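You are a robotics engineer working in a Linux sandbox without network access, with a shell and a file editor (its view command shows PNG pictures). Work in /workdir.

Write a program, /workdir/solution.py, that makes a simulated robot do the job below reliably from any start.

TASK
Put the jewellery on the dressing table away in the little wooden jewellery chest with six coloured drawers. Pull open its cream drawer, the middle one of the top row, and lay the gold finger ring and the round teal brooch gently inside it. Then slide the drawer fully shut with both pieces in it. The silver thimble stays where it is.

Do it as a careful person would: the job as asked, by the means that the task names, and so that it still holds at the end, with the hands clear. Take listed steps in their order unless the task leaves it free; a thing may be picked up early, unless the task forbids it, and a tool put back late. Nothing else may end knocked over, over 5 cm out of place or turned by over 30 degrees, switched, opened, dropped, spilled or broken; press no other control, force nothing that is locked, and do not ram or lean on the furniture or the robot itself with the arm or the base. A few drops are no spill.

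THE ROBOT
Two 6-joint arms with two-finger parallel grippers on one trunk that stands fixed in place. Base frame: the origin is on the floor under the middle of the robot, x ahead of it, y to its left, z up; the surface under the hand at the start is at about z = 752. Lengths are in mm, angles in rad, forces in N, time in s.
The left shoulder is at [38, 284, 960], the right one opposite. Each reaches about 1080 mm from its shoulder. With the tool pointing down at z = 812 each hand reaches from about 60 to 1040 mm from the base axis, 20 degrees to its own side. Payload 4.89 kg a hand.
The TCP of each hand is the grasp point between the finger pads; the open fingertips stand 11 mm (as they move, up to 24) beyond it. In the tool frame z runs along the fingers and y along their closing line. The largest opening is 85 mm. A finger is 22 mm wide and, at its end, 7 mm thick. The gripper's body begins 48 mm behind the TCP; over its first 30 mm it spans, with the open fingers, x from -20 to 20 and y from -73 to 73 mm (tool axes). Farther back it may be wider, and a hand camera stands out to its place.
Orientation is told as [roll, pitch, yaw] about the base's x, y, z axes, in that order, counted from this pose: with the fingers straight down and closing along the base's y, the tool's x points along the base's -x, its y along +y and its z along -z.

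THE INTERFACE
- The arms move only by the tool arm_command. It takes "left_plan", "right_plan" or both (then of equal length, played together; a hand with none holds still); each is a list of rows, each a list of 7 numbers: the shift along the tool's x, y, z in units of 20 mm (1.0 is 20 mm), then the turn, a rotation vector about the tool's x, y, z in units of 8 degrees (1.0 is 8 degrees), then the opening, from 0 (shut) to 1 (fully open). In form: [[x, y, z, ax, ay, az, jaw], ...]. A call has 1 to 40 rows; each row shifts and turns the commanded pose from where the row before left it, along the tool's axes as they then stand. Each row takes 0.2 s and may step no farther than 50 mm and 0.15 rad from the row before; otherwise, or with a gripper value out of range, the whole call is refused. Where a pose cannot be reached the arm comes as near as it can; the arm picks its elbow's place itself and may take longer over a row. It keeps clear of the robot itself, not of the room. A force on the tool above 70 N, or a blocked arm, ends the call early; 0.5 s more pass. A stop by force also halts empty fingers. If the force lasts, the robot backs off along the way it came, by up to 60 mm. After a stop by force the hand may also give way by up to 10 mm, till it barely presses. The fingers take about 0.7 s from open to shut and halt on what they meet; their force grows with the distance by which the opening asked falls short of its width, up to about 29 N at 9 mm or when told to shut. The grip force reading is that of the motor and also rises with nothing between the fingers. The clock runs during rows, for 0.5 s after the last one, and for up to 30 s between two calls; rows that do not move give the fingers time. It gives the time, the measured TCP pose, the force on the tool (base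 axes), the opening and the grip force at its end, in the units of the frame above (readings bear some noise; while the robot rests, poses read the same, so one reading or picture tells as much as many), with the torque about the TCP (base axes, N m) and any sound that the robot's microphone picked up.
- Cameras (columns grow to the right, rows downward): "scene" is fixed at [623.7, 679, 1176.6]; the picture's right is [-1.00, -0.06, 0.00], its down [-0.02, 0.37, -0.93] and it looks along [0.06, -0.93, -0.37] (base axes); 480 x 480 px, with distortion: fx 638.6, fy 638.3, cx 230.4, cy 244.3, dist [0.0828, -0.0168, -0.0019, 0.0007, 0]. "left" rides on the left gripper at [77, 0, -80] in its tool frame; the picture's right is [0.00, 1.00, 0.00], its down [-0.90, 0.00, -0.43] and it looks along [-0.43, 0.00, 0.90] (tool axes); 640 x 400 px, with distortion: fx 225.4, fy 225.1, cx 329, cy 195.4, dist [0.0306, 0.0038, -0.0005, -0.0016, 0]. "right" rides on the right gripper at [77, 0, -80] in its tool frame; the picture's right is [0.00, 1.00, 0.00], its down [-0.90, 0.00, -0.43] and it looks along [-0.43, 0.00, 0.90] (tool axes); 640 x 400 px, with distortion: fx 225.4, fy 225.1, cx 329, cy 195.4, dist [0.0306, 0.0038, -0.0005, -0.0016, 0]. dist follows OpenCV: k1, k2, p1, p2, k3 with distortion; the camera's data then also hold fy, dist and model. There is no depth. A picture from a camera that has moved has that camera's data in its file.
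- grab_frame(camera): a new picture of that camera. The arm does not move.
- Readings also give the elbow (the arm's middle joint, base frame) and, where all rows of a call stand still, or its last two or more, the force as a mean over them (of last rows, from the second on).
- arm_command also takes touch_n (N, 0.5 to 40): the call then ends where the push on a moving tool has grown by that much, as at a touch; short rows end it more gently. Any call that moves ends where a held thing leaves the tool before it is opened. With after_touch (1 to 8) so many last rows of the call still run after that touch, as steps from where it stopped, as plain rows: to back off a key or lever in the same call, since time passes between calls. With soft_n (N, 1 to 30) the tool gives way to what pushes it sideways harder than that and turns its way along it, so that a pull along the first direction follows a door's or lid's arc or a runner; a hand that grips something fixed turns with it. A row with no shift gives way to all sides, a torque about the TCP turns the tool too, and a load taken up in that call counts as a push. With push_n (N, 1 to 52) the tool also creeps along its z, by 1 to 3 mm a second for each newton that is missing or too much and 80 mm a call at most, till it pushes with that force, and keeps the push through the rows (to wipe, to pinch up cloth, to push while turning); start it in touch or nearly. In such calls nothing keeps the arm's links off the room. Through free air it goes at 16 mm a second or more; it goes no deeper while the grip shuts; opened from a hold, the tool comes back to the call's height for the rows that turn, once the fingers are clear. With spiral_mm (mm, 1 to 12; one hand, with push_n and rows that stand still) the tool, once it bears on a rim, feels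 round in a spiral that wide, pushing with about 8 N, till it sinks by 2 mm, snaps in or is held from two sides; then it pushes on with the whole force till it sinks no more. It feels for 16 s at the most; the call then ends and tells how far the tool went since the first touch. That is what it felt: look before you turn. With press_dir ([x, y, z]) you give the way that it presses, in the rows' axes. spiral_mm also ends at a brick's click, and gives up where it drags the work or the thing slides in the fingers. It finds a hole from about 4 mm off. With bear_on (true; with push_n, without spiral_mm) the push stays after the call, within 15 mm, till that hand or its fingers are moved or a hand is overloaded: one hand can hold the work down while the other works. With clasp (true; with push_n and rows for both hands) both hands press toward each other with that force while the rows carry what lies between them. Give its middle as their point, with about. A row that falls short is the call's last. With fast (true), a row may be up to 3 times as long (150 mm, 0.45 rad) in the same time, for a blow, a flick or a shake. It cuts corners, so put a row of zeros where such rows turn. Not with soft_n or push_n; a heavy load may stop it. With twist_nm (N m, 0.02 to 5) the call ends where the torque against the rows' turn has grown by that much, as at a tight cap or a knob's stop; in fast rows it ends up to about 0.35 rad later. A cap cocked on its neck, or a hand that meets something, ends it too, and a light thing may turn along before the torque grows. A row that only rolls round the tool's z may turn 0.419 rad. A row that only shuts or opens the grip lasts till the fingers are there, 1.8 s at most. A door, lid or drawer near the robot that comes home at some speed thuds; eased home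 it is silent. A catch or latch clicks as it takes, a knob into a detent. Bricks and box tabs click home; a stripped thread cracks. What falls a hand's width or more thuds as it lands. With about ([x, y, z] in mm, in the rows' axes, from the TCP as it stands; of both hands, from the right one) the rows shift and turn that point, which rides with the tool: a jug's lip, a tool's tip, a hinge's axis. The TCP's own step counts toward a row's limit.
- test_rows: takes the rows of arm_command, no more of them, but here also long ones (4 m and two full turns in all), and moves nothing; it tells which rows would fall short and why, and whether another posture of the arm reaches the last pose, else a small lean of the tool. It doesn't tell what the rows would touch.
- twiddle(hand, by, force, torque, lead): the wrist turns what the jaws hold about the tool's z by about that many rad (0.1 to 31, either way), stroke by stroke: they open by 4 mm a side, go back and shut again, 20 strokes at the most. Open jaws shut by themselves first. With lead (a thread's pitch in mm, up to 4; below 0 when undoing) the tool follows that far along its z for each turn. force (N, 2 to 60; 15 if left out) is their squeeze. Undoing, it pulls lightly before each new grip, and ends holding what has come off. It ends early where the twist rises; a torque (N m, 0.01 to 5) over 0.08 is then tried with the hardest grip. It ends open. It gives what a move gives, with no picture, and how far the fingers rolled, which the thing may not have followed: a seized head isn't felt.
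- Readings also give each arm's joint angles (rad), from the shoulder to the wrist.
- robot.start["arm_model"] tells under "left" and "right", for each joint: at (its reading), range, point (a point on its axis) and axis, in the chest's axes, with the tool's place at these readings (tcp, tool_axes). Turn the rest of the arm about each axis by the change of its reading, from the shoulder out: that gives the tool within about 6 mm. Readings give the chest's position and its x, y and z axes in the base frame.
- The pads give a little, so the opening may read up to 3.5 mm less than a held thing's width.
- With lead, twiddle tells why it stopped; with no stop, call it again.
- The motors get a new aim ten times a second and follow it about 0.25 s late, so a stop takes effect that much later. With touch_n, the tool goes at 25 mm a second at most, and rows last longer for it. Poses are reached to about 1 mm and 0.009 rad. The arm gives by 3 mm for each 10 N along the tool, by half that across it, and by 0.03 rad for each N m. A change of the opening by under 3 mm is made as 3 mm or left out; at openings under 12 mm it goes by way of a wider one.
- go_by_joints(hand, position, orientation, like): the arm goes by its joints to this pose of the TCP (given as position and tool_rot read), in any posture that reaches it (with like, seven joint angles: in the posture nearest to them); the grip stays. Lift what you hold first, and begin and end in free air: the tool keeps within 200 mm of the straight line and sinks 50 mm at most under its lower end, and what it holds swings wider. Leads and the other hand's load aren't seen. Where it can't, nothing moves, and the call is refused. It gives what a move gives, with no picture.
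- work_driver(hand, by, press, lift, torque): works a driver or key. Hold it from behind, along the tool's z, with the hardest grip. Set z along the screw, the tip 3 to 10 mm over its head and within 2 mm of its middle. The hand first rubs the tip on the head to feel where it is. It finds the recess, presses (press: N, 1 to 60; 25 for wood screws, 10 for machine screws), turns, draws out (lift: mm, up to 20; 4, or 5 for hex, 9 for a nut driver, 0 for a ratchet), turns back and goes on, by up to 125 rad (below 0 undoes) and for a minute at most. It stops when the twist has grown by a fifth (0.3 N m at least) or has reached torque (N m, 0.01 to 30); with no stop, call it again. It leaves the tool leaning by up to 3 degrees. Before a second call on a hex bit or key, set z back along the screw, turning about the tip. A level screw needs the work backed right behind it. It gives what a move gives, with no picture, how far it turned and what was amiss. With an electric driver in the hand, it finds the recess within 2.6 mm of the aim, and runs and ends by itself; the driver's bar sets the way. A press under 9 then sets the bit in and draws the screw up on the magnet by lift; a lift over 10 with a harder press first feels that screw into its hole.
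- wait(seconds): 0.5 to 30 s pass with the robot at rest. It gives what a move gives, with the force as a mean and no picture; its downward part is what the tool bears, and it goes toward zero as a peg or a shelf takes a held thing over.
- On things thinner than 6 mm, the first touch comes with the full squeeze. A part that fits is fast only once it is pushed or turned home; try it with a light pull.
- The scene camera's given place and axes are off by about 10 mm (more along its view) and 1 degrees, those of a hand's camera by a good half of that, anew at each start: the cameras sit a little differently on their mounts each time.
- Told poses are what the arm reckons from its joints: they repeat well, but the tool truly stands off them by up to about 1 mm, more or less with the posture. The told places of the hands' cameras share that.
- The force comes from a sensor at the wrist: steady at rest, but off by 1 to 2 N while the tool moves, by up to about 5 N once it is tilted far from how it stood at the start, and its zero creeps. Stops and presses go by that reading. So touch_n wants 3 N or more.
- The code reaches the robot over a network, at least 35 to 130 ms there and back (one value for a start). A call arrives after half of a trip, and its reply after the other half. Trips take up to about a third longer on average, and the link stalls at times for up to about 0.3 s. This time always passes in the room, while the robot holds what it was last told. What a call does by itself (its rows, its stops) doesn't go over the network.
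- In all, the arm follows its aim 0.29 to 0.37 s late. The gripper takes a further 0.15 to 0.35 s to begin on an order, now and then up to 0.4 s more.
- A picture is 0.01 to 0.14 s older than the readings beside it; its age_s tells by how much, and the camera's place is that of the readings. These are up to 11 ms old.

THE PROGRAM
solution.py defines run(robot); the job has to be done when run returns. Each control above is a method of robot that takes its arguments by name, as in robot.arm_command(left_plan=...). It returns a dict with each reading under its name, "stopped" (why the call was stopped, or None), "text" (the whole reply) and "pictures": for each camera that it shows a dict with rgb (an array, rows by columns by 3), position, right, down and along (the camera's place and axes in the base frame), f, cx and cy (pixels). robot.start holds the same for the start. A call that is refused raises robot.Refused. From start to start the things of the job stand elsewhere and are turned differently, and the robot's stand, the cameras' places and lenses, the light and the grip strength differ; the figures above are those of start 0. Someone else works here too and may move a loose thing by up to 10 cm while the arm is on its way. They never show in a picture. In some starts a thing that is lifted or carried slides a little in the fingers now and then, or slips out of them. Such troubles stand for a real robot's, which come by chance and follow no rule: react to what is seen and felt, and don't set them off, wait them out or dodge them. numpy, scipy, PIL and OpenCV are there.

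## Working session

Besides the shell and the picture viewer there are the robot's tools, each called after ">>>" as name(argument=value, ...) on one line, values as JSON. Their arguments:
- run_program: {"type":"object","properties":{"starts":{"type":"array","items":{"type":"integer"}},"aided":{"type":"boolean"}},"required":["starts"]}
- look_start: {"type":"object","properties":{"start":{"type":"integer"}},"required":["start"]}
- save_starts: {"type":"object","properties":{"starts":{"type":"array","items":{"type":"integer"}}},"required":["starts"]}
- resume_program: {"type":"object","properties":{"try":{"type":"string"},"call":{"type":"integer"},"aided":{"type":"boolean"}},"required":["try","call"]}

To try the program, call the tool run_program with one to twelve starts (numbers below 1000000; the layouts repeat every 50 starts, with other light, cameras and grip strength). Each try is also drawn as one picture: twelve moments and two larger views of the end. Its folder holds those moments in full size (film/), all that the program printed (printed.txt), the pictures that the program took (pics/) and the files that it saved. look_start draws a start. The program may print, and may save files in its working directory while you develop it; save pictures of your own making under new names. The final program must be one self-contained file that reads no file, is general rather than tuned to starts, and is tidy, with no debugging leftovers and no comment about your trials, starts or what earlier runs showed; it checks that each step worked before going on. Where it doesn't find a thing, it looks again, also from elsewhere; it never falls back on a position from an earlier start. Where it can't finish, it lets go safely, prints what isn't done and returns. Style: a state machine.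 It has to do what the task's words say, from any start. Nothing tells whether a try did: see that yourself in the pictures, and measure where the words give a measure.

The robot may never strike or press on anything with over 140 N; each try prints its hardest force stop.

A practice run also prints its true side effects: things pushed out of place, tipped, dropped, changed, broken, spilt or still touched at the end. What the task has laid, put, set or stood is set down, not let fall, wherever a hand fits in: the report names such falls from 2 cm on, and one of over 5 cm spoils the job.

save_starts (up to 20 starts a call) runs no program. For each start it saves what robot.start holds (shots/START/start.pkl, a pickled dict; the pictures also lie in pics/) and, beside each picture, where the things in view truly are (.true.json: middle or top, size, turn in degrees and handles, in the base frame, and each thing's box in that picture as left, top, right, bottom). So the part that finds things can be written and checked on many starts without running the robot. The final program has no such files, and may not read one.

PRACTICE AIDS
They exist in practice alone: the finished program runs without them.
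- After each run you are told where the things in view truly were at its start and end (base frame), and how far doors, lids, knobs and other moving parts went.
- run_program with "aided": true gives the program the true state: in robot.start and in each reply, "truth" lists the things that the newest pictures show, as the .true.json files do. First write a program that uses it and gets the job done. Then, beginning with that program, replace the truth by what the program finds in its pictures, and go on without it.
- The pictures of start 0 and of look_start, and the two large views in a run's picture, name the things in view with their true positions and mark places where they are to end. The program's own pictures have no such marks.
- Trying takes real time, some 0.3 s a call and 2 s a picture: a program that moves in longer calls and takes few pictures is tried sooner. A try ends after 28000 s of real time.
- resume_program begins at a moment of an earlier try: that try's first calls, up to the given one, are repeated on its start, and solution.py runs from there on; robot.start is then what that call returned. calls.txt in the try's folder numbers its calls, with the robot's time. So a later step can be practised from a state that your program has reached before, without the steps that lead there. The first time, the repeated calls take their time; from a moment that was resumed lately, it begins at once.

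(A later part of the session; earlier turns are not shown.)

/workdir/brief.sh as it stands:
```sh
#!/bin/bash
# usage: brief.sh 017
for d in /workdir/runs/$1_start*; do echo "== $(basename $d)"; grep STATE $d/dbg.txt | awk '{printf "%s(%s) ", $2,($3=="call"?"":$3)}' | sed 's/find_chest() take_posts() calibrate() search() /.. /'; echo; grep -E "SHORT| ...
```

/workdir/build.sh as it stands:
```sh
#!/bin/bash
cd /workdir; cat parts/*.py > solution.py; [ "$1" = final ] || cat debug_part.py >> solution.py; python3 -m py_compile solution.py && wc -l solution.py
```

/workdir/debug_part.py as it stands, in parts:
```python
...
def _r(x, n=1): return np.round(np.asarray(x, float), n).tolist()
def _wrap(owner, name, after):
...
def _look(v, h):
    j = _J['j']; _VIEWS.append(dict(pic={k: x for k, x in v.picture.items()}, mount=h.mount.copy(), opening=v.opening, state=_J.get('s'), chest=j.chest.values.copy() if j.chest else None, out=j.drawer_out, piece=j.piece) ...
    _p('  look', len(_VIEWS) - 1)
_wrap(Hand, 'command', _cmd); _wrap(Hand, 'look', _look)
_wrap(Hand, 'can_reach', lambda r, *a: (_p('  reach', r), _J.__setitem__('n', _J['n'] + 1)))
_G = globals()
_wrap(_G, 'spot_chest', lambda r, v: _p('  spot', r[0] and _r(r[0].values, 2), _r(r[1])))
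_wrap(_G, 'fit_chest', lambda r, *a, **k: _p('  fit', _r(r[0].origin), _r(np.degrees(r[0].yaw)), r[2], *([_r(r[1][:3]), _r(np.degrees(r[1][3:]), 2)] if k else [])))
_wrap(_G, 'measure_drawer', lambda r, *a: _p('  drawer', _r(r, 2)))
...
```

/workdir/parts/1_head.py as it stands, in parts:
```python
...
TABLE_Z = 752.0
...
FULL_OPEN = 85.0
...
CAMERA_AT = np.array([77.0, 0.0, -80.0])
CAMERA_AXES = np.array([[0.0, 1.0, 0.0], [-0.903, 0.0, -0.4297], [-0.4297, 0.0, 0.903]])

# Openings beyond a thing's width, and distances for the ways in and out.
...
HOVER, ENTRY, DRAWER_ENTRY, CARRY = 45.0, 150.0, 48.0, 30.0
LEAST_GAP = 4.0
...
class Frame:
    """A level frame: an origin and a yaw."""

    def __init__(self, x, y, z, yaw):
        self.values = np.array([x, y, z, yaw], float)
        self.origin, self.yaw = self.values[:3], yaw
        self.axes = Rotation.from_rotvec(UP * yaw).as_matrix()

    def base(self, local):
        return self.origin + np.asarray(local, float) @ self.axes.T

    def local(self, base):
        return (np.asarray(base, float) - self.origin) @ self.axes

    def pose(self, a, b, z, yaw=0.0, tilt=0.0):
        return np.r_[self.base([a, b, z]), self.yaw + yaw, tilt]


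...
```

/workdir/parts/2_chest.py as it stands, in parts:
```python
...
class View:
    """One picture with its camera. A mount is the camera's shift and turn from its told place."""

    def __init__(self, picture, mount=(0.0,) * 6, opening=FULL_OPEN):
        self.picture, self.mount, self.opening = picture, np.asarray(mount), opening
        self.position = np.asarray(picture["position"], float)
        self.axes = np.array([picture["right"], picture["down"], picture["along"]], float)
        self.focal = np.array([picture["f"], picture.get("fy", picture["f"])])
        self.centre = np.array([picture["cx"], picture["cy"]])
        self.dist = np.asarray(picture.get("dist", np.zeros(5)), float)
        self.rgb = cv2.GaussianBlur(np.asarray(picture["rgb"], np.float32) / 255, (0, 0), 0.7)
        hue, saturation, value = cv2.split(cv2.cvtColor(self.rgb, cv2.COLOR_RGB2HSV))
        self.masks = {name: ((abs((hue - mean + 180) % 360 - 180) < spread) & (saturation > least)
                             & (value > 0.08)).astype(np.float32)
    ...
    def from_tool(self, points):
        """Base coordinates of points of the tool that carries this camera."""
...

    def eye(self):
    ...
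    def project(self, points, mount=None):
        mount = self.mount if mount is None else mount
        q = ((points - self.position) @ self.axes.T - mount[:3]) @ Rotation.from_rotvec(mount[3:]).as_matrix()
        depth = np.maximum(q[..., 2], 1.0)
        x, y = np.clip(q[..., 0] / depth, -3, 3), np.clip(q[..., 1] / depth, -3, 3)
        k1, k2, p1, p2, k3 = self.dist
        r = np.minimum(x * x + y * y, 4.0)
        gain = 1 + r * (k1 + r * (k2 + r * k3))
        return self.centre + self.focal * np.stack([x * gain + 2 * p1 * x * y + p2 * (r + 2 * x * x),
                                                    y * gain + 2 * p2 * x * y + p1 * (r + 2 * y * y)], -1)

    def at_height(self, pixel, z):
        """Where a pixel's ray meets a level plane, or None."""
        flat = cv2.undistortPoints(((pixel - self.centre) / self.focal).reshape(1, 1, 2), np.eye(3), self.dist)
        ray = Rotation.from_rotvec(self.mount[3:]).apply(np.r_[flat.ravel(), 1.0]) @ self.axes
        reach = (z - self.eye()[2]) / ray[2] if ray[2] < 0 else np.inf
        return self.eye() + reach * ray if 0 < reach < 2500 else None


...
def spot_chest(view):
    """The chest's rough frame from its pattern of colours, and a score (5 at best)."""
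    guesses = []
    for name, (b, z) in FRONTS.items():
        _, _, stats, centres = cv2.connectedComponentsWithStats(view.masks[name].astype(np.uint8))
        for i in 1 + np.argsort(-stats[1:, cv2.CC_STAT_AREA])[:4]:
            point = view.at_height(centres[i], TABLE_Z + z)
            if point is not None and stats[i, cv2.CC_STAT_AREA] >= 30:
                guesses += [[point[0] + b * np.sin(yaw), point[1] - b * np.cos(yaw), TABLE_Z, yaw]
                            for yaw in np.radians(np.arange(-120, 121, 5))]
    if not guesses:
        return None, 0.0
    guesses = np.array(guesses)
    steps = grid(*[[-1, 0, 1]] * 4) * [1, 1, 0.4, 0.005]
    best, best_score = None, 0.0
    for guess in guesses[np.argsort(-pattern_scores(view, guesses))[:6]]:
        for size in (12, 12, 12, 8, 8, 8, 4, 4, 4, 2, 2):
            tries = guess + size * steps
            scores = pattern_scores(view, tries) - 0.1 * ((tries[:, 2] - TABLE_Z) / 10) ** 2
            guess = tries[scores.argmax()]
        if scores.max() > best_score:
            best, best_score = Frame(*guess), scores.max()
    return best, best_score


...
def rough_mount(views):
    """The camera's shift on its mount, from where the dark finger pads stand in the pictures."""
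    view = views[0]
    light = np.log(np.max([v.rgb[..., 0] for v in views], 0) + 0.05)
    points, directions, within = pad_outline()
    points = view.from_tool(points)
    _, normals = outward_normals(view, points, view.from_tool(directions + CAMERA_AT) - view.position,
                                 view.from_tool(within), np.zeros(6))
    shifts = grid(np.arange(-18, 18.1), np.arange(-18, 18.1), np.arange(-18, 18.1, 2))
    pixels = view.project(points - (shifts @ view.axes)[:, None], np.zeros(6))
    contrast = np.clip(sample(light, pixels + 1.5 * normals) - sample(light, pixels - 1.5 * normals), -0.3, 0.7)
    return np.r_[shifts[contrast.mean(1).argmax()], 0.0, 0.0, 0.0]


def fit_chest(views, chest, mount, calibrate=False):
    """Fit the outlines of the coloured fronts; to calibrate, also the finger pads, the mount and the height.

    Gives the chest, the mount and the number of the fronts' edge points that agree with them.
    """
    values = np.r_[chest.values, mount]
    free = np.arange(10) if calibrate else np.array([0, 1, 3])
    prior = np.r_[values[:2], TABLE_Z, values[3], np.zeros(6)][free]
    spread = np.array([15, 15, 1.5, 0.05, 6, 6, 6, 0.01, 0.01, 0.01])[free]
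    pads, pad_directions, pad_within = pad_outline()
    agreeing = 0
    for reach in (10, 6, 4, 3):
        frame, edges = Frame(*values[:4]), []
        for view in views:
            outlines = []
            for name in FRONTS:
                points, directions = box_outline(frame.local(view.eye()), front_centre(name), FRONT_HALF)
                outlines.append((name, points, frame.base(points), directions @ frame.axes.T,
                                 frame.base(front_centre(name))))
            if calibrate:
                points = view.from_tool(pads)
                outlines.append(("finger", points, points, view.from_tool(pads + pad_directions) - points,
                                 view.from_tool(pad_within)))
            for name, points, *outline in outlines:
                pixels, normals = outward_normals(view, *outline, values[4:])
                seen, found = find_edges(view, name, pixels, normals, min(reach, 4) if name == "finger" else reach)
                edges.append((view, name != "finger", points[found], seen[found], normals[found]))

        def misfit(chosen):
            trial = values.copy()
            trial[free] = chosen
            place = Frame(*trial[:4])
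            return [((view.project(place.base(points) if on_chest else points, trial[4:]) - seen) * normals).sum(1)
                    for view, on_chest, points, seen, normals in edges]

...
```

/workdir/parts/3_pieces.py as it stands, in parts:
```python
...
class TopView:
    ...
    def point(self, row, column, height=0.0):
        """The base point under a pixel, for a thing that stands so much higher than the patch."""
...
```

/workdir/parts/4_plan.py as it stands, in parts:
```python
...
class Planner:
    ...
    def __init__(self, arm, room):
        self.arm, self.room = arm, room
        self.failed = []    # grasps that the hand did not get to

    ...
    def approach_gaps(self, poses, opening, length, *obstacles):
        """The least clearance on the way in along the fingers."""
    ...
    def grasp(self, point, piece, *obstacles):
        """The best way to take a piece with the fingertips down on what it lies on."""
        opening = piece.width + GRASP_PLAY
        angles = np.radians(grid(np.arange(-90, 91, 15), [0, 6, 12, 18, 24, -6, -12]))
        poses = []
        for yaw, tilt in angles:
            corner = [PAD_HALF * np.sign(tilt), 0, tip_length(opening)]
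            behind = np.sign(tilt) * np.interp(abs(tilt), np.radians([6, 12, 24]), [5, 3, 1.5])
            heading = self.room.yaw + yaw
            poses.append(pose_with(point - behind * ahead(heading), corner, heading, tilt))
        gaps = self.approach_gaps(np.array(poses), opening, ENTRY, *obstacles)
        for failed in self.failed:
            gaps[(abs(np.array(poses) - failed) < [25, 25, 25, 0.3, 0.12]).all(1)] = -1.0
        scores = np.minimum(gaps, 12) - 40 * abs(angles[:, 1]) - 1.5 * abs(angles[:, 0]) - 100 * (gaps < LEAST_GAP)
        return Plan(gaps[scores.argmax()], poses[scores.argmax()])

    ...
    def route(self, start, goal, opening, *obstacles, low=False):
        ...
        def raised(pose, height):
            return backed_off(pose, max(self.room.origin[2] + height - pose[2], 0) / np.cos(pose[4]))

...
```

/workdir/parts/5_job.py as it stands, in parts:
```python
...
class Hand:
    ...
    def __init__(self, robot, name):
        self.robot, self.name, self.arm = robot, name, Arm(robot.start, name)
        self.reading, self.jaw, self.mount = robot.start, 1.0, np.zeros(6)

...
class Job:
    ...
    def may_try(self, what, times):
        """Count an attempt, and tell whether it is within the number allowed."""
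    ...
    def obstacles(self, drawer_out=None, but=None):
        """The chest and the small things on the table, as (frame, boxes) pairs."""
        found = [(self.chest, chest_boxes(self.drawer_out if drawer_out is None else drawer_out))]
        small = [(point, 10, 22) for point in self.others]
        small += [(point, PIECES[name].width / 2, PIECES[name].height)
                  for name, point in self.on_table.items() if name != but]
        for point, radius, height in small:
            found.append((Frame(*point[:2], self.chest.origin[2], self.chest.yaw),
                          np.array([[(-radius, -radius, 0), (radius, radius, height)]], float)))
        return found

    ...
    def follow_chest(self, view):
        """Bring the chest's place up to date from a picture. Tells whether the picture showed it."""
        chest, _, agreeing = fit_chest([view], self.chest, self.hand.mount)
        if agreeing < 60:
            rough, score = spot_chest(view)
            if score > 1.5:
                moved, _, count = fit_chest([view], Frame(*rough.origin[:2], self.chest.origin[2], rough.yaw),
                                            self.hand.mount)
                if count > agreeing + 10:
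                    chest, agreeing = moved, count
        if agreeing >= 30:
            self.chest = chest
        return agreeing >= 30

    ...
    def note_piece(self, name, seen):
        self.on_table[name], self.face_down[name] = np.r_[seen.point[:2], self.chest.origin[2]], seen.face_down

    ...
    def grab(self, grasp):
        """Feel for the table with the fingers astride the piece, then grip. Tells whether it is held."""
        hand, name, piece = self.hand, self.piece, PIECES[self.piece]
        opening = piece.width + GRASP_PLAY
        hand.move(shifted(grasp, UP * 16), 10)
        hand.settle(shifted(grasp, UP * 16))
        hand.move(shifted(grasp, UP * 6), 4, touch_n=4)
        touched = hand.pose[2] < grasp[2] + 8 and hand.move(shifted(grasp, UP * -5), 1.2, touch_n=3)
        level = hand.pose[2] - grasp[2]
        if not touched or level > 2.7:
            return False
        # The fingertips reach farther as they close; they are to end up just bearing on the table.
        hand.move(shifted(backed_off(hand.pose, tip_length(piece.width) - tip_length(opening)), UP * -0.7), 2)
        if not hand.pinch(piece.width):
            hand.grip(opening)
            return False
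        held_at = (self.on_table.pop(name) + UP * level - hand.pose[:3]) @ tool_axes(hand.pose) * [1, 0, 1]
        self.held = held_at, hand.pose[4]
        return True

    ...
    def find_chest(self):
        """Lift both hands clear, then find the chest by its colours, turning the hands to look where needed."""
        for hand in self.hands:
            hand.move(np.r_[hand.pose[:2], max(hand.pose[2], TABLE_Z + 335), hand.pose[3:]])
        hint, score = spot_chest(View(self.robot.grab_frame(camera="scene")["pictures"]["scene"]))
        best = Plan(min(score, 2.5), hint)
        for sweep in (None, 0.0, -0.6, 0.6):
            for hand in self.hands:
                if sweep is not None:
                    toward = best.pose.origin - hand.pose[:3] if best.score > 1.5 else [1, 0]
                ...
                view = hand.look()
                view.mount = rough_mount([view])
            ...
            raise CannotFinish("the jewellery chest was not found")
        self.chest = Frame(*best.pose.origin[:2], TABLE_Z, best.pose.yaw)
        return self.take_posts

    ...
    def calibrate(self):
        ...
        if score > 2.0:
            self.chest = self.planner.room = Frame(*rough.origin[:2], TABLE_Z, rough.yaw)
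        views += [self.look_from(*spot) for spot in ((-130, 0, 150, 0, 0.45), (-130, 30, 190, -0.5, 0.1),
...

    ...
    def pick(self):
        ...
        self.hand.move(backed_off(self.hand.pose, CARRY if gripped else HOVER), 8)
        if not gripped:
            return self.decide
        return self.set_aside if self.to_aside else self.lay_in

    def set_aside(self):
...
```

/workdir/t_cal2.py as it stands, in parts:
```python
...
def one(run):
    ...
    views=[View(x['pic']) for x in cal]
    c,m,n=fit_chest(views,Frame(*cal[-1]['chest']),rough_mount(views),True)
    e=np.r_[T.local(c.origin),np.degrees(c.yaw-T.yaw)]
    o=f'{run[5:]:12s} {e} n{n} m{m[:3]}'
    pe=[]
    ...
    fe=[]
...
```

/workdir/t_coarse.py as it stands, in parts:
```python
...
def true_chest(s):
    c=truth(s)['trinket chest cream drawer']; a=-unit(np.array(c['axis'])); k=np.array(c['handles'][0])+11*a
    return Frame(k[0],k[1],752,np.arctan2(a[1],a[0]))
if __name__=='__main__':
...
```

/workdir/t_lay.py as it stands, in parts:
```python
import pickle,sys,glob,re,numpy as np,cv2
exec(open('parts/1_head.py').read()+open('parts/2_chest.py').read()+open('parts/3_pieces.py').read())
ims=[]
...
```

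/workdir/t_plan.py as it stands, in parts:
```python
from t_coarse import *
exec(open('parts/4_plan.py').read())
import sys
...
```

```bash
cd /workdir; cp -r parts parts_bak_024; python3 - <<'EOF'
import re
def sub(f,pairs):
    s=open(f).read()
    for a,b in pairs:
        assert s.count(a)>=1,(f,a)
        s=s.replace(a,b)
    open(f,'w').write(s)
sub('parts/1_head.py',[
('CAMERA_AXES = np.array([[0.0, 1.0, 0.0], [-0.903, 0.0, -0.4297], [-0.4297, 0.0, 0.903]])\n',
 'CAMERA_AXES = np.array([[0.0, 1.0, 0.0], [-0.903, 0.0, -0.4297], [-0.4297, 0.0, 0.903]])\n'
 'AS_TOLD = np.zeros(7)       # a mount: how far a camera is shifted, turned and zoomed from its told data\n'),
('''    """A level frame: an origin and a yaw."""

    def __init__(self, x, y, z, yaw):
        self.values = np.array([x, y, z, yaw], float)
        self.origin, self.yaw = self.values[:3], yaw
''','''    """A level frame on the table: an origin and a yaw."""

    def __init__(self, x, y, yaw):
        self.origin, self.yaw = np.array([x, y, TABLE_Z]), yaw
'''),
])
sub('parts/2_chest.py',[
('''    """One picture with its camera. A mount is the camera's shift and turn from its told place."""

    def __init__(self, picture, mount=(0.0,) * 6, opening=FULL_OPEN):
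        self.picture, self.mount, self.opening = picture, np.asarray(mount), opening
''','''    """One picture with its camera."""

    def __init__(self, picture, mount=AS_TOLD, opening=FULL_OPEN):
        self.mount, self.opening = mount, opening
'''),
('from_rotvec(mount[3:])','from_rotvec(mount[3:6])'),
('''        return self.centre + self.focal * np.stack([x * gain + 2 * p1 * x * y + p2 * (r + 2 * x * x),
                                                    y * gain + 2 * p2 * x * y + p1 * (r + 2 * y * y)], -1)
''','''        bent = np.stack([x * gain + 2 * p1 * x * y + p2 * (r + 2 * x * x),
                         y * gain + 2 * p2 * x * y + p1 * (r + 2 * y * y)], -1)
        return self.centre + self.focal * (1 + mount[6]) * bent
'''),
('''        flat = cv2.undistortPoints(((pixel - self.centre) / self.focal).reshape(1, 1, 2), np.eye(3), self.dist)
        ray = Rotation.from_rotvec(self.mount[3:]).apply''','''        bent = (pixel - self.centre) / (self.focal * (1 + self.mount[6]))
        flat = cv2.undistortPoints(bent.reshape(1, 1, 2), np.eye(3), self.dist)
        ray = Rotation.from_rotvec(self.mount[3:6]).apply'''),
('best, best_score = Frame(*guess), scores.max()','best, best_score = Frame(*guess[[0, 1, 3]]), scores.max()'),
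('view.from_tool(within), np.zeros(6))','view.from_tool(within), AS_TOLD)'),
('np.arange(-18, 18.1, 2))','np.arange(-26, 26.1, 2))'),
('[:, None], np.zeros(6))','[:, None], AS_TOLD)'),
('.argmax()], 0.0, 0.0, 0.0]','.argmax()], AS_TOLD[3:]]'),
('to calibrate, also the finger pads, the mount and the height.','to calibrate, also those of the finger pads, and the mount.'),
('''    values = np.r_[chest.values, mount]
    free = np.arange(10) if calibrate else np.array([0, 1, 3])
    prior = np.r_[values[:2], TABLE_Z, values[3], np.zeros(6)][free]
    spread = np.array([15, 15, 1.5, 0.05, 6, 6, 6, 0.01, 0.01, 0.01])[free]
''','''    values = np.r_[chest.origin[:2], chest.yaw, mount]
    free = slice(None if calibrate else 3)
    prior = np.r_[values[:3], AS_TOLD][free]
    spread = np.array([15, 15, 0.05, 6, 6, 6, 0.01, 0.01, 0.01, 0.02])[free]
'''),
('Frame(*values[:4])','Frame(*values[:3])'),('values[4:]','values[3:]'),('Frame(*trial[:4])','Frame(*trial[:3])'),('trial[4:]','trial[3:]'),
])
sub('parts/4_plan.py',[
('''self.failed = []    # grasps that the hand did not get to''','''self.failed = []    # grasps that did not work; others are preferred'''),
('''        gaps = self.approach_gaps(np.array(poses), opening, ENTRY, *obstacles)
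        for failed in self.failed:
            gaps[(abs(np.array(poses) - failed) < [25, 25, 25, 0.3, 0.12]).all(1)] = -1.0
        scores = np.minimum(gaps, 12) - 40 * abs(angles[:, 1]) - 1.5 * abs(angles[:, 0]) - 100 * (gaps < LEAST_GAP)
''','''        poses = np.array(poses)
        gaps = self.approach_gaps(poses, opening, ENTRY, *obstacles)
        scores = np.minimum(gaps, 12) - 40 * abs(angles[:, 1]) - 1.5 * abs(angles[:, 0]) - 1e3 * (gaps < LEAST_GAP)
        for failed in self.failed:
            scores -= 6 * (abs(poses - failed) < [25, 25, 25, 0.3, 0.12]).all(1)
'''),
('self.room.origin[2] + height','TABLE_Z + height'),
])
sub('parts/5_job.py',[
('robot.start, 1.0, np.zeros(6)','robot.start, 1.0, AS_TOLD'),
('Frame(*point[:2], self.chest.origin[2], self.chest.yaw)','Frame(*point[:2], self.chest.yaw)'),
('''fit_chest([view], Frame(*rough.origin[:2], self.chest.origin[2], rough.yaw),
                                            self.hand.mount)''','fit_chest([view], rough, self.hand.mount)'),
('np.r_[seen.point[:2], self.chest.origin[2]]','np.r_[seen.point[:2], TABLE_Z]'),
('self.chest = Frame(*best.pose.origin[:2], TABLE_Z, best.pose.yaw)','self.chest = best.pose'),
('Frame(*rough.origin[:2], TABLE_Z, rough.yaw)','rough'),
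('''        if not touched or level > 2.7:
''','''        if not touched or level > 2.7 and self.may_try("coming down beside the piece", 3):
'''),
('''        if not gripped:
            return self.decide
''','''        if not gripped:
            self.planner.failed.append(grasp)
            return self.decide
'''),
])
sub('debug_part.py',[
("j.chest.values.copy()","np.r_[j.chest.origin, j.chest.yaw]"),
("_r(r[0].values, 2)","_r([*r[0].origin[:2], r[0].yaw], 2)"),
("_r(np.degrees(r[1][3:]), 2)]","_r(np.degrees(r[1][3:6]), 2), _r(100 * r[1][6], 2)]"),
("_wrap(Hand, 'command', _cmd)","_wrap(View, '__init__', lambda r, v, p, *a, **k: setattr(v, 'picture', p))\n_wrap(Hand, 'command', _cmd)"),
])
sub('t_coarse.py',[('Frame(k[0],k[1],752,','Frame(k[0],k[1],')])
sub('t_cal2.py',[("Frame(*cal[-1]['chest'])","Frame(*cal[-1]['chest'][[0,1,3]])"),("m{m[:3]}'","m{m[:3]} z{m[6]*100:.1f}'")])
EOF
grep -n "origin\[2\]\|Frame(\|\.values\b\|\.picture" parts/*.py; ./build.sh; python3 t_cal2.py | cut -c1-110
```

```text
parts/1_head.py:124:    for a, b, z in [(0, b, z) for b, z in FRONTS.values()] + [(-drawer_out, 0, KNOB_Z)]:
parts/2_chest.py:93:            best, best_score = Frame(*guess[[0, 1, 3]]), scores.max()
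parts/2_chest.py:171:        frame, edges = Frame(*values[:3]), []
parts/2_chest.py:190:            place = Frame(*trial[:3])
parts/2_chest.py:198:    return Frame(*values[:3]), values[3:], agreeing
parts/5_job.py:145:            found.append((Frame(*point[:2], self.chest.yaw),
parts/5_job.py:199:                       if all(np.linalg.norm(point - place) > 20 for place in self.on_table.values())]
parts/5_job.py:320:        taken = np.array(list(self.in_drawer.values())) - self.drawer_out
1280 solution.py
016_start0   [ 0.1  1.6  0.0 -0.1] n383 m[ -4.3 -10.4  -4.3] z-0.1 ring  -0.3   0.4 brooch   0.4  -1.2 | n [91
016_start12  [ 0.9 -0.8  0.0 -0.3] n323 m[ 0.2 -0.4 -4.8] z0.1 ring   0.3   1.1 brooch  -1.0  -3.7 | n [ 84  6
016_start14  [-0.8  0.5  0.0  0.1] n354 m[-0.6 -0.7  8.3] z-0.1 ring  -0.1  -1.6 brooch   0.3  -3.1 | n [82 46
016_start23  [-2.3 -0.0  0.0 -0.3] n318 m[-3.0 -1.6 -5.3] z-0.7 ring  -0.2  -1.7 brooch  -0.1  -3.3 | n [ 74  
016_start6   [-1.5 -1.0  0.0 -0.2] n383 m[ 1.5 -4.1  9.9] z-0.5 ring  -0.8  -0.7 brooch  -0.8  -3.2 | n [91 56
016_start7   [-0.8  0.1  0.0 -0.0] n365 m[-4.0  1.7  7.0] z-0.8 ring   0.3  -1.1 brooch   0.1  -2.8 | n [ 87  
017_start10  [-0.7  1.3  0.0 -0.1] n380 m[  2.1  -1.1 -12.0] z-0.2 ring   1.0  -0.8 | n [103  67  49 116] yaw 
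017_start11  [-0.8  0.3  0.0  0.0] n336 m[2.9 4.9 7.2] z-0.9 ring   0.7  -0.3 brooch  -0.3  -1.2 | n [88 42 39
017_start13  [-1.5  0.6  0.0  0.0] n311 m[ 2.9 -5.0  1.7] z-0.2 ring   0.4  -1.5
017_start16  [-1.7  1.0  0.0  0.1] n296 m[-2.5  1.5  9.0] z0.5 ring   0.5  -0.9 brooch   0.8  -2.7 | n [70 52 
017_start18  [-1.8 -0.2  0.0  0.0] n284 m[-2.4  6.1 -1.2] z-1.0 ring  -0.2  -0.9 brooch  -0.1  -3.0 | n [68 35
017_start21  [ 0.9  1.1  0.0 -0.2] n366 m[-1.0  1.8 -1.5] z0.5 ring   0.7   0.9 brooch   0.8  -0.7 | n [105  5
017_start25  [-1.8  0.8  0.0 -0.4] n260 m[ 0.8  0.9 -1.9] z0.3 ring   0.8  -0.7 brooch   0.8  -2.2 | n [59 42 
017_start4   [-0.2  1.1  0.0 -0.4] n315 m[2.9 1.9 2.1] z0.1 ring   0.8  -0.3 brooch   0.4  -2.2 | n [83 38 40 
017_start5   [-0.7  0.7  0.0 -0.1] n352 m[-4.4  1.6 11.2] z-0.0 ring   0.1  -0.9 brooch   0.2  -2.5 | n [82 59
017_start8   [-1.1  0.7  0.0 -0.2] n384 m[-2.4 -3.7 11.9] z0.2 ring   0.3  -1.5 brooch   0.5  -2.8 | n [ 86  6
021_start10  [-0.3  1.3  0.0 -0.2] n374 m[  2.2  -1.4 -11.8] z-0.1 ring   1.0   0.1 brooch   0.9  -1.2 | n [ 9
021_start13  [-1.0  1.0  0.0 -0.0] n317 m[ 2.7 -5.2  1.7] z-0.0 ring   0.7  -0.4 brooch   0.8  -3.0 | n [ 75  
021_start17  [-0.6  1.4  0.0 -0.2] n316 m[-1.8  2.4  3.1] z-0.3 ring   0.5  -0.1 brooch   1.5  -1.6 | n [77 52
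021_start19  [-0.3 -0.2  0.0 -0.1] n338 m[ 0.9 -2.2 16.8] z0.1 ring  -0.8  -0.6 brooch  -0.7  -1.7 | n [ 82  6
021_start20  [-0.7  0.7  0.0 -0.1] n362 m[-1.9  2.0 -2.1] z-0.2 ring  -0.8   0.1 brooch  -0.6  -2.0 | n [101  
021_start22  [-1.5 -0.3  0.0 -0.1] n368 m[-2.6 -0.5  1.4] z-0.5 ring  -1.2  -1.4 brooch  -0.6  -3.2 | n [84 56
021_start24  [-0.7  0.8  0.0 -0.2] n282 m[3.0 1.2 5.5] z0.3 ring   0.5  -1.1 brooch   0.7  -1.9 | n [74 37 35 
021_start26  [-0.8 -0.8  0.0 -0.2] n337 m[-3.3 -2.7 -0.1] z-0.5 ring   0.3  -1.6 brooch  -1.3 -59.9 | n [81 44
024_start1   [-0.4  0.1  0.0 -0.1] n362 m[-4.3  0.2 -2.9] z-0.1 ring   0.2  -0.3 brooch   0.5  -1.4 | n [86 57
024_start27  [-0.5 -0.0  0.0 -0.1] n327 m[-2.3 -0.1 -6.7] z-0.9 ring  -0.4  -0.4 brooch  -0.2  -1.7 | n [81 47
024_start28  [-1.5  0.3  0.0 -0.2] n305 m[  0.2   2.9 -10.3] z-2.8 ring  -0.3  -1.3 | n [74 37] yaw [-0.5 -0.4
024_start29  [-0.6  1.0  0.0 -0.1] n304 m[ 0.9 -0.5 14.6] z0.2 ring  -0.2  -0.1 brooch -53.3  -2.9 | n [89 53 
chest mean [-0.81  0.47  0.00 -0.14] sd [0.73 0.70 0.00 0.12] max [2.30 1.61 0.00 0.40]
piece mean [ 0.15 -1.37] sd [0.61 1.12] max [1.49 3.72]
follow 199 [58.73 -0.49  0.13 -0.07] [20.23  0.88  1.19  0.28] [116.00   3.67   4.21   1.11]
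```

>>> run_program(starts=[28,3,9,15,52,57])

```text
start 28: the program ran to its end; ended at 150 s after 94 calls; force stops 0; side effects: none; picture: runs/025_start28/film.png
truly, at the start (base frame, mm): trinket chest cream drawer middle [887.0, 170.0, 839.0], slid to 0.0 (shut 0.0, open 100.0); finger ring middle [739.0, -157.0, 754.0], turned -41.0 degrees; brooch middle [694.0, -26.0, 757.0], turned 33.0 degrees; table mirror glass middle [918.0, -220.0, 932.0], turned to 0.0 degrees (shut 0.0, open 60.0); thimble middle [685.0, -150.0, 762.0], turned -90.0 degrees; table mirror middle [918.0, -221.0, 842.0], turned -105.0 degrees; right wardrobe door middle [477.0, 660.0, 1140.0], turned to 0.0 degrees (shut 0.0, open 108.0); dressing table right drawer middle [773.0, -175.0, 650.0], slid to 0.0 (shut 0.0, open 289.0); perfume bottle middle [958.0, -50.0, 802.0], turned -90.0 degrees
truly, at the end (base frame, mm): trinket chest cream drawer middle [886.0, 170.0, 839.0], slid to 0.0 (shut 0.0, open 100.0); finger ring middle [906.0, 168.0, 826.0], turned -1.0 degrees; brooch middle [871.0, 170.0, 829.0], turned 33.0 degrees; trinket chest pink drawer middle [886.0, 86.0, 839.0], slid to 0.0 (shut 0.0, open 100.0); trinket chest green drawer middle [886.0, 86.0, 777.0], slid to 0.0 (shut 0.0, open 100.0); trinket chest teal drawer middle [887.0, 255.0, 839.0], slid to 0.0 (shut 0.0, open 100.0); trinket chest blue drawer middle [886.0, 170.0, 777.0], slid to 0.0 (shut 0.0, open 100.0); trinket chest middle [914.0, 170.0, 817.0], turned -90.0 degrees; thimble middle [685.0, -150.0, 762.0], turned -90.0 degrees; trinket chest yellow drawer middle [887.0, 255.0, 777.0], slid to 0.0 (shut 0.0, open 100.0); dressing table left drawer middle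 [773.0, 155.0, 650.0], slid to 0.0 (shut 0.0, open 289.0); perfume bottle middle [958.0, -50.0, 802.0], turned -90.0 degrees; right wardrobe door middle [477.0, 660.0, 1140.0], turned to 0.0 degrees (shut 0.0, open 108.0); table mirror glass middle [918.0, -220.0, 932.0], turned to 0.0 degrees (shut 0.0, open 60.0)
truly, parts that move: trinket chest cream drawer slides from 0 (shut) to 100 (open) mm: 0 at the start, 0 to 96.7 on the way, 0 at the end; table mirror glass turns from 0 (shut) to 60 (open) degrees: 0 at the start, 0 to 0 on the way, 0 at the end; right wardrobe door turns from 0 (shut) to 108 (open) degrees: 0 at the start, 0 to 0 on the way, 0 at the end; dressing table right drawer slides from 0 (shut) to 289 (open) mm: 0 at the start, 0 to 0 on the way, 0 at the end; trinket chest pink drawer slides from 0 (shut) to 100 (open) mm: 0 at the start, 0 to 0 on the way, 0 at the end; trinket chest green drawer slides from 0 (shut) to 100 (open) mm: 0 at the start, 0 to 0 on the way, 0 at the end; trinket chest teal drawer slides from 0 (shut) to 100 (open) mm: 0 at the start, 0 to 0 on the way, 0 at the end; trinket chest blue drawer slides from 0 (shut) to 100 (open) mm: 0 at the start, 0 to 0 on the way, 0 at the end
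Done: the ring and the brooch are in the cream drawer, and it is shut.

start 3: the program ran to its end; ended at 161 s after 100 calls; force stops 0; side effects: none; picture: runs/025_start3/film.png
truly, at the start (base frame, mm): trinket chest cream drawer middle [781.0, 170.0, 839.0], slid to 0.0 (shut 0.0, open 100.0); finger ring middle [637.0, -155.0, 754.0], turned 179.0 degrees; trinket chest cream drawer floor top [789.0, 170.0, 824.0], turned -90.0 degrees; brooch middle [575.0, -19.0, 757.0], turned 172.0 degrees; table mirror glass middle [818.0, -220.0, 932.0], turned to 0.0 degrees (shut 0.0, open 60.0); thimble middle [579.0, -150.0, 762.0], turned -90.0 degrees; table mirror middle [818.0, -221.0, 842.0], turned -105.0 degrees; perfume bottle middle [858.0, -50.0, 802.0], turned -90.0 degrees; trinket chest pink drawer middle [781.0, 85.0, 839.0], slid to 0.0 (shut 0.0, open 100.0); dressing table right drawer middle [673.0, -175.0, 650.0], slid to 0.0 (shut 0.0, open 289.0); trinket chest green drawer middle [781.0, 85.0, 777.0], slid to 0.0 (shut 0.0, open 100.0); thimble middle [774.0, 85.0, 772.0], turned -90.0 degrees; trinket chest middle [809.0, 170.0, 817.0], turned -90.0 degrees; trinket chest blue drawer middle [781.0, 170.0, 777.0], slid to 0.0 (shut 0.0, open 100.0)
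truly, at the end (base frame, mm): trinket chest cream drawer middle [781.0, 171.0, 839.0], slid to 0.1 (shut 0.0, open 100.0); finger ring middle [794.0, 172.0, 826.0], turned -151.0 degrees; brooch middle [760.0, 172.0, 829.0], turned -149.0 degrees; trinket chest pink drawer middle [780.0, 87.0, 839.0], slid to 0.0 (shut 0.0, open 100.0); trinket chest green drawer middle [780.0, 87.0, 777.0], slid to 0.0 (shut 0.0, open 100.0); trinket chest teal drawer middle [782.0, 256.0, 839.0], slid to 0.0 (shut 0.0, open 100.0); trinket chest blue drawer middle [781.0, 171.0, 777.0], slid to 0.0 (shut 0.0, open 100.0); trinket chest middle [809.0, 171.0, 817.0], turned -90.0 degrees; thimble middle [579.0, -150.0, 762.0], turned -90.0 degrees; trinket chest yellow drawer middle [782.0, 256.0, 777.0], slid to 0.0 (shut 0.0, open 100.0); dressing table left drawer middle [673.0, 155.0, 650.0], slid to 0.0 (shut 0.0, open 289.0); perfume bottle middle [858.0, -50.0, 802.0], turned -90.0 degrees; table mirror glass middle [818.0, -220.0, 932.0], turned to 0.0 degrees (shut 0.0, open 60.0)
truly, parts that move: trinket chest cream drawer slides from 0 (shut) to 100 (open) mm: 0 at the start, 0 to 97 on the way, 0.1 at the end; table mirror glass turns from 0 (shut) to 60 (open) degrees: 0 at the start, 0 to 0 on the way, 0 at the end; trinket chest pink drawer slides from 0 (shut) to 100 (open) mm: 0 at the start, 0 to 0 on the way, 0 at the end; dressing table right drawer slides from 0 (shut) to 289 (open) mm: 0 at the start, 0 to 0 on the way, 0 at the end; trinket chest green drawer slides from 0 (shut) to 100 (open) mm: 0 at the start, 0 to 0 on the way, 0 at the end; trinket chest blue drawer slides from 0 (shut) to 100 (open) mm: 0 at the start, 0 to 0 on the way, 0 at the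 end; trinket chest teal drawer slides from 0 (shut) to 100 (open) mm: 0 at the start, 0 to 0 on the way, 0 at the end; trinket chest yellow drawer slides from 0 (shut) to 100 (open) mm: 0 at the start, 0 to 0 on the way, 0 at the end
Done: the ring and the brooch are in the cream drawer, and it is shut.

start 9: the program ran to its end; ended at 144 s after 90 calls; force stops 0; side effects: none; picture: runs/025_start9/film.png
truly, at the start (base frame, mm): trinket chest cream drawer middle [1000.0, -18.0, 839.0], slid to 0.0 (shut 0.0, open 100.0); finger ring middle [752.0, 70.0, 754.0], turned 147.0 degrees; brooch middle [725.0, -39.0, 757.0], turned -77.0 degrees; table mirror glass middle [706.0, -310.0, 932.0], turned to 0.0 degrees (shut 0.0, open 60.0); bedroom light switch middle [754.0, -428.0, 1120.0], turned to 10.0 degrees (shut 0.0, open 10.0); table mirror middle [705.0, -310.0, 842.0], turned -150.0 degrees; thimble middle [631.0, -102.0, 762.0], turned -135.0 degrees; perfume bottle middle [854.0, -218.0, 802.0], turned -135.0 degrees; dressing table right drawer middle [635.0, -175.0, 650.0], slid to 0.0 (shut 0.0, open 289.0)
truly, at the end (base frame, mm): trinket chest cream drawer middle [1001.0, -18.0, 839.0], slid to 0.0 (shut 0.0, open 100.0); finger ring middle [1015.0, -33.0, 826.0], turned 135.0 degrees; table mirror glass middle [706.0, -310.0, 932.0], turned to 0.0 degrees (shut 0.0, open 60.0); trinket chest pink drawer middle [941.0, -78.0, 839.0], slid to 0.0 (shut 0.0, open 100.0); bedroom light switch middle [754.0, -428.0, 1120.0], turned to 10.0 degrees (shut 0.0, open 10.0); trinket chest green drawer middle [941.0, -78.0, 777.0], slid to 0.0 (shut 0.0, open 100.0); trinket chest teal drawer middle [1061.0, 42.0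, 839.0], slid to 0.0 (shut 0.0, open 100.0); trinket chest blue drawer middle [1001.0, -18.0, 777.0], slid to 0.0 (shut 0.0, open 100.0); trinket chest middle [1021.0, -38.0, 817.0], turned -135.0 degrees; thimble middle [631.0, -102.0, 762.0], turned -135.0 degrees; trinket chest yellow drawer middle [1061.0, 42.0, 777.0], slid to 0.0 (shut 0.0, open 100.0); perfume bottle middle [854.0, -218.0, 802.0], turned -135.0 degrees; dressing table left drawer middle [868.0, 58.0, 650.0], slid to 0.0 (shut 0.0, open 289.0); table mirror middle [705.0, -310.0, 842.0], turned -150.0 degrees
truly, parts that move: trinket chest cream drawer slides from 0 (shut) to 100 (open) mm: 0 at the start, 0 to 97.5 on the way, 0 at the end; table mirror glass turns from 0 (shut) to 60 (open) degrees: 0 at the start, 0 to 0 on the way, 0 at the end; bedroom light switch turns from 0 (shut) to 10 (open) degrees: 10 at the start, 10 to 10 on the way, 10 at the end; dressing table right drawer slides from 0 (shut) to 289 (open) mm: 0 at the start, 0 to 0 on the way, 0 at the end; trinket chest pink drawer slides from 0 (shut) to 100 (open) mm: 0 at the start, 0 to 0 on the way, 0 at the end; trinket chest green drawer slides from 0 (shut) to 100 (open) mm: 0 at the start, 0 to 0 on the way, 0 at the end; trinket chest teal drawer slides from 0 (shut) to 100 (open) mm: 0 at the start, 0 to 0 on the way, 0 at the end; trinket chest blue drawer slides from 0 (shut) to 100 (open) mm: 0 at the start, 0 to 0 on the way, 0 at the end
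Done: the ring and the brooch are in the cream drawer, and it is shut.

start 15: the program ran to its end; ended at 151 s after 86 calls; force stops 0; side effects: none; picture: runs/025_start15/film.png
truly, at the start (base frame, mm): trinket chest cream drawer middle [920.0, 191.0, 839.0], slid to 0.0 (shut 0.0, open 100.0); finger ring middle [660.0, -164.0, 754.0], turned 90.0 degrees; brooch middle [753.0, 39.0, 757.0], turned 108.0 degrees; thimble middle [718.0, -129.0, 762.0], turned -90.0 degrees; table mirror glass middle [918.0, -220.0, 932.0], turned to 0.0 degrees (shut 0.0, open 60.0); right wardrobe door middle [477.0, 660.0, 1140.0], turned to 0.0 degrees (shut 0.0, open 108.0); dressing table right drawer middle [773.0, -175.0, 650.0], slid to 0.0 (shut 0.0, open 289.0); table mirror middle [918.0, -221.0, 842.0], turned -105.0 degrees
truly, at the end (base frame, mm): trinket chest cream drawer middle [920.0, 192.0, 839.0], slid to 0.0 (shut 0.0, open 100.0); finger ring middle [947.0, 194.0, 826.0], turned 91.0 degrees; trinket chest pink drawer middle [919.0, 108.0, 839.0], slid to 0.0 (shut 0.0, open 100.0); trinket chest green drawer middle [919.0, 108.0, 777.0], slid to 0.0 (shut 0.0, open 100.0); trinket chest teal drawer middle [921.0, 277.0, 839.0], slid to 0.0 (shut 0.0, open 100.0); trinket chest blue drawer middle [920.0, 192.0, 777.0], slid to 0.0 (shut 0.0, open 100.0); trinket chest middle [949.0, 192.0, 817.0], turned -91.0 degrees; thimble middle [718.0, -129.0, 762.0], turned -90.0 degrees; right wardrobe door middle [477.0, 660.0, 1140.0], turned to 0.0 degrees (shut 0.0, open 108.0); trinket chest yellow drawer middle [921.0, 277.0, 777.0], slid to 0.0 (shut 0.0, open 100.0); perfume bottle middle [958.0, -50.0, 802.0],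 turned -90.0 degrees; dressing table left drawer middle [773.0, 155.0, 650.0], slid to 0.0 (shut 0.0, open 289.0); table mirror glass middle [918.0, -220.0, 932.0], turned to 0.0 degrees (shut 0.0, open 60.0)
truly, parts that move: trinket chest cream drawer slides from 0 (shut) to 100 (open) mm: 0 at the start, 0 to 99 on the way, 0 at the end; table mirror glass turns from 0 (shut) to 60 (open) degrees: 0 at the start, 0 to 0 on the way, 0 at the end; right wardrobe door turns from 0 (shut) to 108 (open) degrees: 0 at the start, 0 to 0 on the way, 0 at the end; dressing table right drawer slides from 0 (shut) to 289 (open) mm: 0 at the start, 0 to 0 on the way, 0 at the end; trinket chest pink drawer slides from 0 (shut) to 100 (open) mm: 0 at the start, 0 to 0 on the way, 0 at the end; trinket chest green drawer slides from 0 (shut) to 100 (open) mm: 0 at the start, 0 to 0 on the way, 0 at the end; trinket chest teal drawer slides from 0 (shut) to 100 (open) mm: 0 at the start, 0 to 0 on the way, 0 at the end; trinket chest blue drawer slides from 0 (shut) to 100 (open) mm: 0 at the start, 0 to 0 on the way, 0 at the end
Done: the ring and the brooch are in the cream drawer, and it is shut.

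start 52: the program ran to its end; ended at 165 s after 102 calls; force stops 0; side effects: none; picture: runs/025_start52/film.png
truly, at the start (base frame, mm): trinket chest cream drawer middle [807.0, 120.0, 839.0], slid to 0.0 (shut 0.0, open 100.0); finger ring middle [621.0, -140.0, 754.0], turned -99.0 degrees; brooch middle [646.0, -14.0, 757.0], turned -161.0 degrees; thimble middle [605.0, -200.0, 762.0], turned -90.0 degrees; table mirror glass middle [818.0, -270.0, 932.0], turned to 0.0 degrees (shut 0.0, open 60.0); dressing table right drawer middle [673.0, -225.0, 650.0], slid to 0.0 (shut 0.0, open 289.0); table mirror middle [818.0, -271.0, 842.0], turned -105.0 degrees; perfume bottle middle [858.0, -100.0, 802.0], turned -90.0 degrees; trinket chest pink drawer middle [807.0, 35.0, 839.0], slid to 0.0 (shut 0.0, open 100.0); trinket chest green drawer middle [807.0, 35.0, 777.0], slid to 0.0 (shut 0.0, open 100.0); right wardrobe door middle [377.0, 610.0, 1140.0], turned to 0.0 degrees (shut 0.0, open 108.0)
truly, at the end (base frame, mm): trinket chest cream drawer middle [807.0, 120.0, 839.0], slid to 0.0 (shut 0.0, open 100.0); finger ring middle [820.0, 119.0, 826.0], turned -99.0 degrees; trinket chest pink drawer middle [807.0, 35.0, 839.0], slid to 0.0 (shut 0.0, open 100.0); trinket chest green drawer middle [807.0, 35.0, 777.0], slid to 0.0 (shut 0.0, open 100.0); trinket chest teal drawer middle [807.0, 205.0, 839.0], slid to 0.0 (shut 0.0, open 100.0); trinket chest blue drawer middle [807.0, 120.0, 777.0], slid to 0.0 (shut 0.0, open 100.0); trinket chest middle [835.0, 120.0, 817.0], turned -90.0 degrees; thimble middle [605.0, -200.0, 762.0], turned -90.0 degrees; trinket chest yellow drawer middle [807.0, 205.0, 777.0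], slid to 0.0 (shut 0.0, open 100.0); perfume bottle middle [858.0, -100.0, 802.0], turned -90.0 degrees; dressing table left drawer middle [673.0, 105.0, 650.0], slid to 0.0 (shut 0.0, open 289.0); right wardrobe door middle [377.0, 610.0, 1140.0], turned to 0.0 degrees (shut 0.0, open 108.0); table mirror glass middle [818.0, -270.0, 932.0], turned to 0.0 degrees (shut 0.0, open 60.0); table mirror middle [818.0, -271.0, 842.0], turned -105.0 degrees
truly, parts that move: trinket chest cream drawer slides from 0 (shut) to 100 (open) mm: 0 at the start, 0 to 98.1 on the way, 0 at the end; table mirror glass turns from 0 (shut) to 60 (open) degrees: 0 at the start, 0 to 0 on the way, 0 at the end; dressing table right drawer slides from 0 (shut) to 289 (open) mm: 0 at the start, 0 to 0 on the way, 0 at the end; trinket chest pink drawer slides from 0 (shut) to 100 (open) mm: 0 at the start, 0 to 0 on the way, 0 at the end; trinket chest green drawer slides from 0 (shut) to 100 (open) mm: 0 at the start, 0 to 0 on the way, 0 at the end; right wardrobe door turns from 0 (shut) to 108 (open) degrees: 0 at the start, 0 to 0 on the way, 0 at the end; trinket chest teal drawer slides from 0 (shut) to 100 (open) mm: 0 at the start, 0 to 0 on the way, 0 at the end; trinket chest blue drawer slides from 0 (shut) to 100 (open) mm: 0 at the start, 0 to 0 on the way, 0 at the end
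Done: the ring and the brooch are in the cream drawer, and it is shut.

start 57: the program ran to its end; ended at 192 s after 115 calls; force stops 0; side effects: none; picture: runs/025_start57/film.png
truly, at the start (base frame, mm): trinket chest cream drawer middle [816.0, -10.0, 839.0], slid to 0.0 (shut 0.0, open 100.0); finger ring middle [719.0, 39.0, 754.0], turned 67.0 degrees; brooch middle [576.0, -102.0, 757.0], turned -165.0 degrees; table mirror glass middle [564.0, -310.0, 932.0], turned to 0.0 degrees (shut 0.0, open 60.0); bedroom light switch middle [612.0, -428.0, 1120.0], turned to 10.0 degrees (shut 0.0, open 10.0); perfume bottle middle [713.0, -218.0, 802.0], turned -135.0 degrees; trinket chest pink drawer middle [757.0, -70.0, 839.0], slid to 0.0 (shut 0.0, open 100.0); table mirror middle [564.0, -310.0, 842.0], turned -150.0 degrees; trinket chest green drawer middle [757.0, -70.0, 777.0], slid to 0.0 (shut 0.0, open 100.0); thimble middle [752.0, -65.0, 772.0], turned -135.0 degrees; right wardrobe door middle [875.0, 625.0, 1140.0], turned to 0.0 degrees (shut 0.0, open 108.0); trinket chest middle [837.0, -30.0, 817.0], turned -135.0 degrees; trinket chest blue drawer middle [816.0, -10.0, 777.0], slid to 0.0 (shut 0.0, open 100.0); thimble middle [448.0, -94.0, 762.0], turned -135.0 degrees; trinket chest teal drawer middle [876.0, 50.0, 839.0], slid to 0.0 (shut 0.0, open 100.0); trinket chest yellow drawer middle [876.0, 50.0, 777.0], slid to 0.0 (shut 0.0, open 100.0)
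truly, at the end (base frame, mm): trinket chest cream drawer middle [817.0, -10.0, 839.0], slid to 0.0 (shut 0.0, open 100.0); bedroom light switch middle [612.0, -428.0, 1120.0], turned to 10.0 degrees (shut 0.0, open 10.0); table mirror glass middle [564.0, -310.0, 932.0], turned to 0.0 degrees (shut 0.0, open 60.0); trinket chest pink drawer middle [757.0, -69.0, 839.0], slid to 0.0 (shut 0.0, open 100.0); trinket chest green drawer middle [757.0, -69.0, 777.0], slid to 0.0 (shut 0.0, open 100.0); trinket chest teal drawer middle [877.0, 50.0, 839.0], slid to 0.0 (shut 0.0, open 100.0); trinket chest blue drawer middle [817.0, -10.0, 777.0], slid to 0.0 (shut 0.0, open 100.0); trinket chest middle [837.0, -30.0, 817.0], turned -135.0 degrees; thimble middle [448.0, -94.0, 762.0], turned -135.0 degrees; table mirror middle [564.0, -310.0, 842.0], turned -150.0 degrees; trinket chest yellow drawer middle [877.0, 50.0, 777.0], slid to 0.0 (shut 0.0, open 100.0); dressing table left drawer middle [727.0, 58.0, 650.0], slid to 0.0 (shut 0.0, open 289.0); perfume bottle middle [713.0, -218.0, 802.0], turned -135.0 degrees
truly, parts that move: trinket chest cream drawer slides from 0 (shut) to 100 (open) mm: 0 at the start, 0 to 98.5 on the way, 0 at the end; table mirror glass turns from 0 (shut) to 60 (open) degrees: 0 at the start, 0 to 0 on the way, 0 at the end; bedroom light switch turns from 0 (shut) to 10 (open) degrees: 10 at the start, 10 to 10 on the way, 10 at the end; trinket chest pink drawer slides from 0 (shut) to 100 (open) mm: 0 at the start, 0 to 0 on the way, 0 at the end; trinket chest green drawer slides from 0 (shut) to 100 (open) mm: 0 at the start, 0 to 0 on the way, 0 at the end; right wardrobe door turns from 0 (shut) to 108 (open) degrees: 0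 at the start, 0 to 0 on the way, 0 at the end; trinket chest blue drawer slides from 0 (shut) to 100 (open) mm: 0 at the start, 0 to 0 on the way, 0 at the end; trinket chest teal drawer slides from 0 (shut) to 100 (open) mm: 0 at the start, 0 to 0 on the way, 0 at the end
Done: the ring and the brooch are in the cream drawer, and it is shut.
```

```bash
cd /workdir; ./brief.sh 025; cat > inside.py <<'EOF'
import sys,glob,json,numpy as np,cv2,re
from PIL import Image
# montage: for each run, the program's last picture from straight over the open drawer, and its last picture
ims=[]
for run in sorted(glob.glob(f'runs/{sys.argv[1]}_start*'),key=lambda r:int(r.split('start')[1])):
    P=sorted(p for p in glob.glob(run+'/pics/*.png') if 'scene' not in p)
    a=np.array(Image.open(P[-3]).convert('RGB'))[60:340,190:470]; b=np.array(Image.open(P[-1]).convert('RGB'))[60:340,130:530]
    im=np.hstack([a,b]).copy(); cv2.putText(im,run[5:],(5,20),0,0.7,(255,0,0),2); ims.append(im)
while len(ims)%3: ims.append(ims[0]*0)
Image.fromarray(np.vstack([np.hstack(ims[i:i+3]) for i in range(0,len(ims),3)])).save('/tmp/inside.png')
EOF
python3 inside.py 025
```

```text
== 025_start15
.. open_drawer() pick(ring) lay_in(ring) pick(brooch) lay_in(brooch) shut_drawer() finish() 
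   mv r 101.7 1  [-119.3, -152.3, 24.3, -0.1, -0.4] F [-0.6, -0.2, 1.0] w 28.1 g 2.1  STOP stopped in row 1 (right hand): the held thing left the tool; the commanded pose is now the measured one
== 025_start28
.. open_drawer() pick(ring) lay_in(ring) pick(brooch) pick(brooch) pick(brooch) lay_in(brooch) shut_drawer() finish() 
== 025_start3
.. open_drawer() pick(ring) lay_in(ring) pick(brooch) pick(brooch) pick(brooch) lay_in(brooch) shut_drawer() finish() 
== 025_start52
.. open_drawer() pick(ring) lay_in(ring) pick(brooch) lay_in(brooch) shut_drawer() finish() 
   mv r 105.5 1  [-112.5, -133.9, 22.8, -0.5, -0.2] F [-0.2, -0.3, 0.2] w 27.7 g 2.8  STOP stopped in row 1 (right hand): the held thing left the tool; the commanded pose is now the measured one
   mv r 106.9 2  [-112.7, -133.6, 22.8, -0.5, -0.2] F [-0.2, -0.2, 0.0] w 28.0 g 1.6  STOP stopped in row 2 (right hand): the held thing left the tool; the commanded pose is now the measured one
== 025_start57
.. pick(ring) set_aside(ring) open_drawer() pick(ring) lay_in(ring) pick(brooch) pick(brooch) pick(brooch) lay_in(brooch) shut_drawer() finish() 
== 025_start9
.. open_drawer() pick(ring) lay_in(ring) pick(brooch) lay_in(brooch) shut_drawer() finish() 
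```

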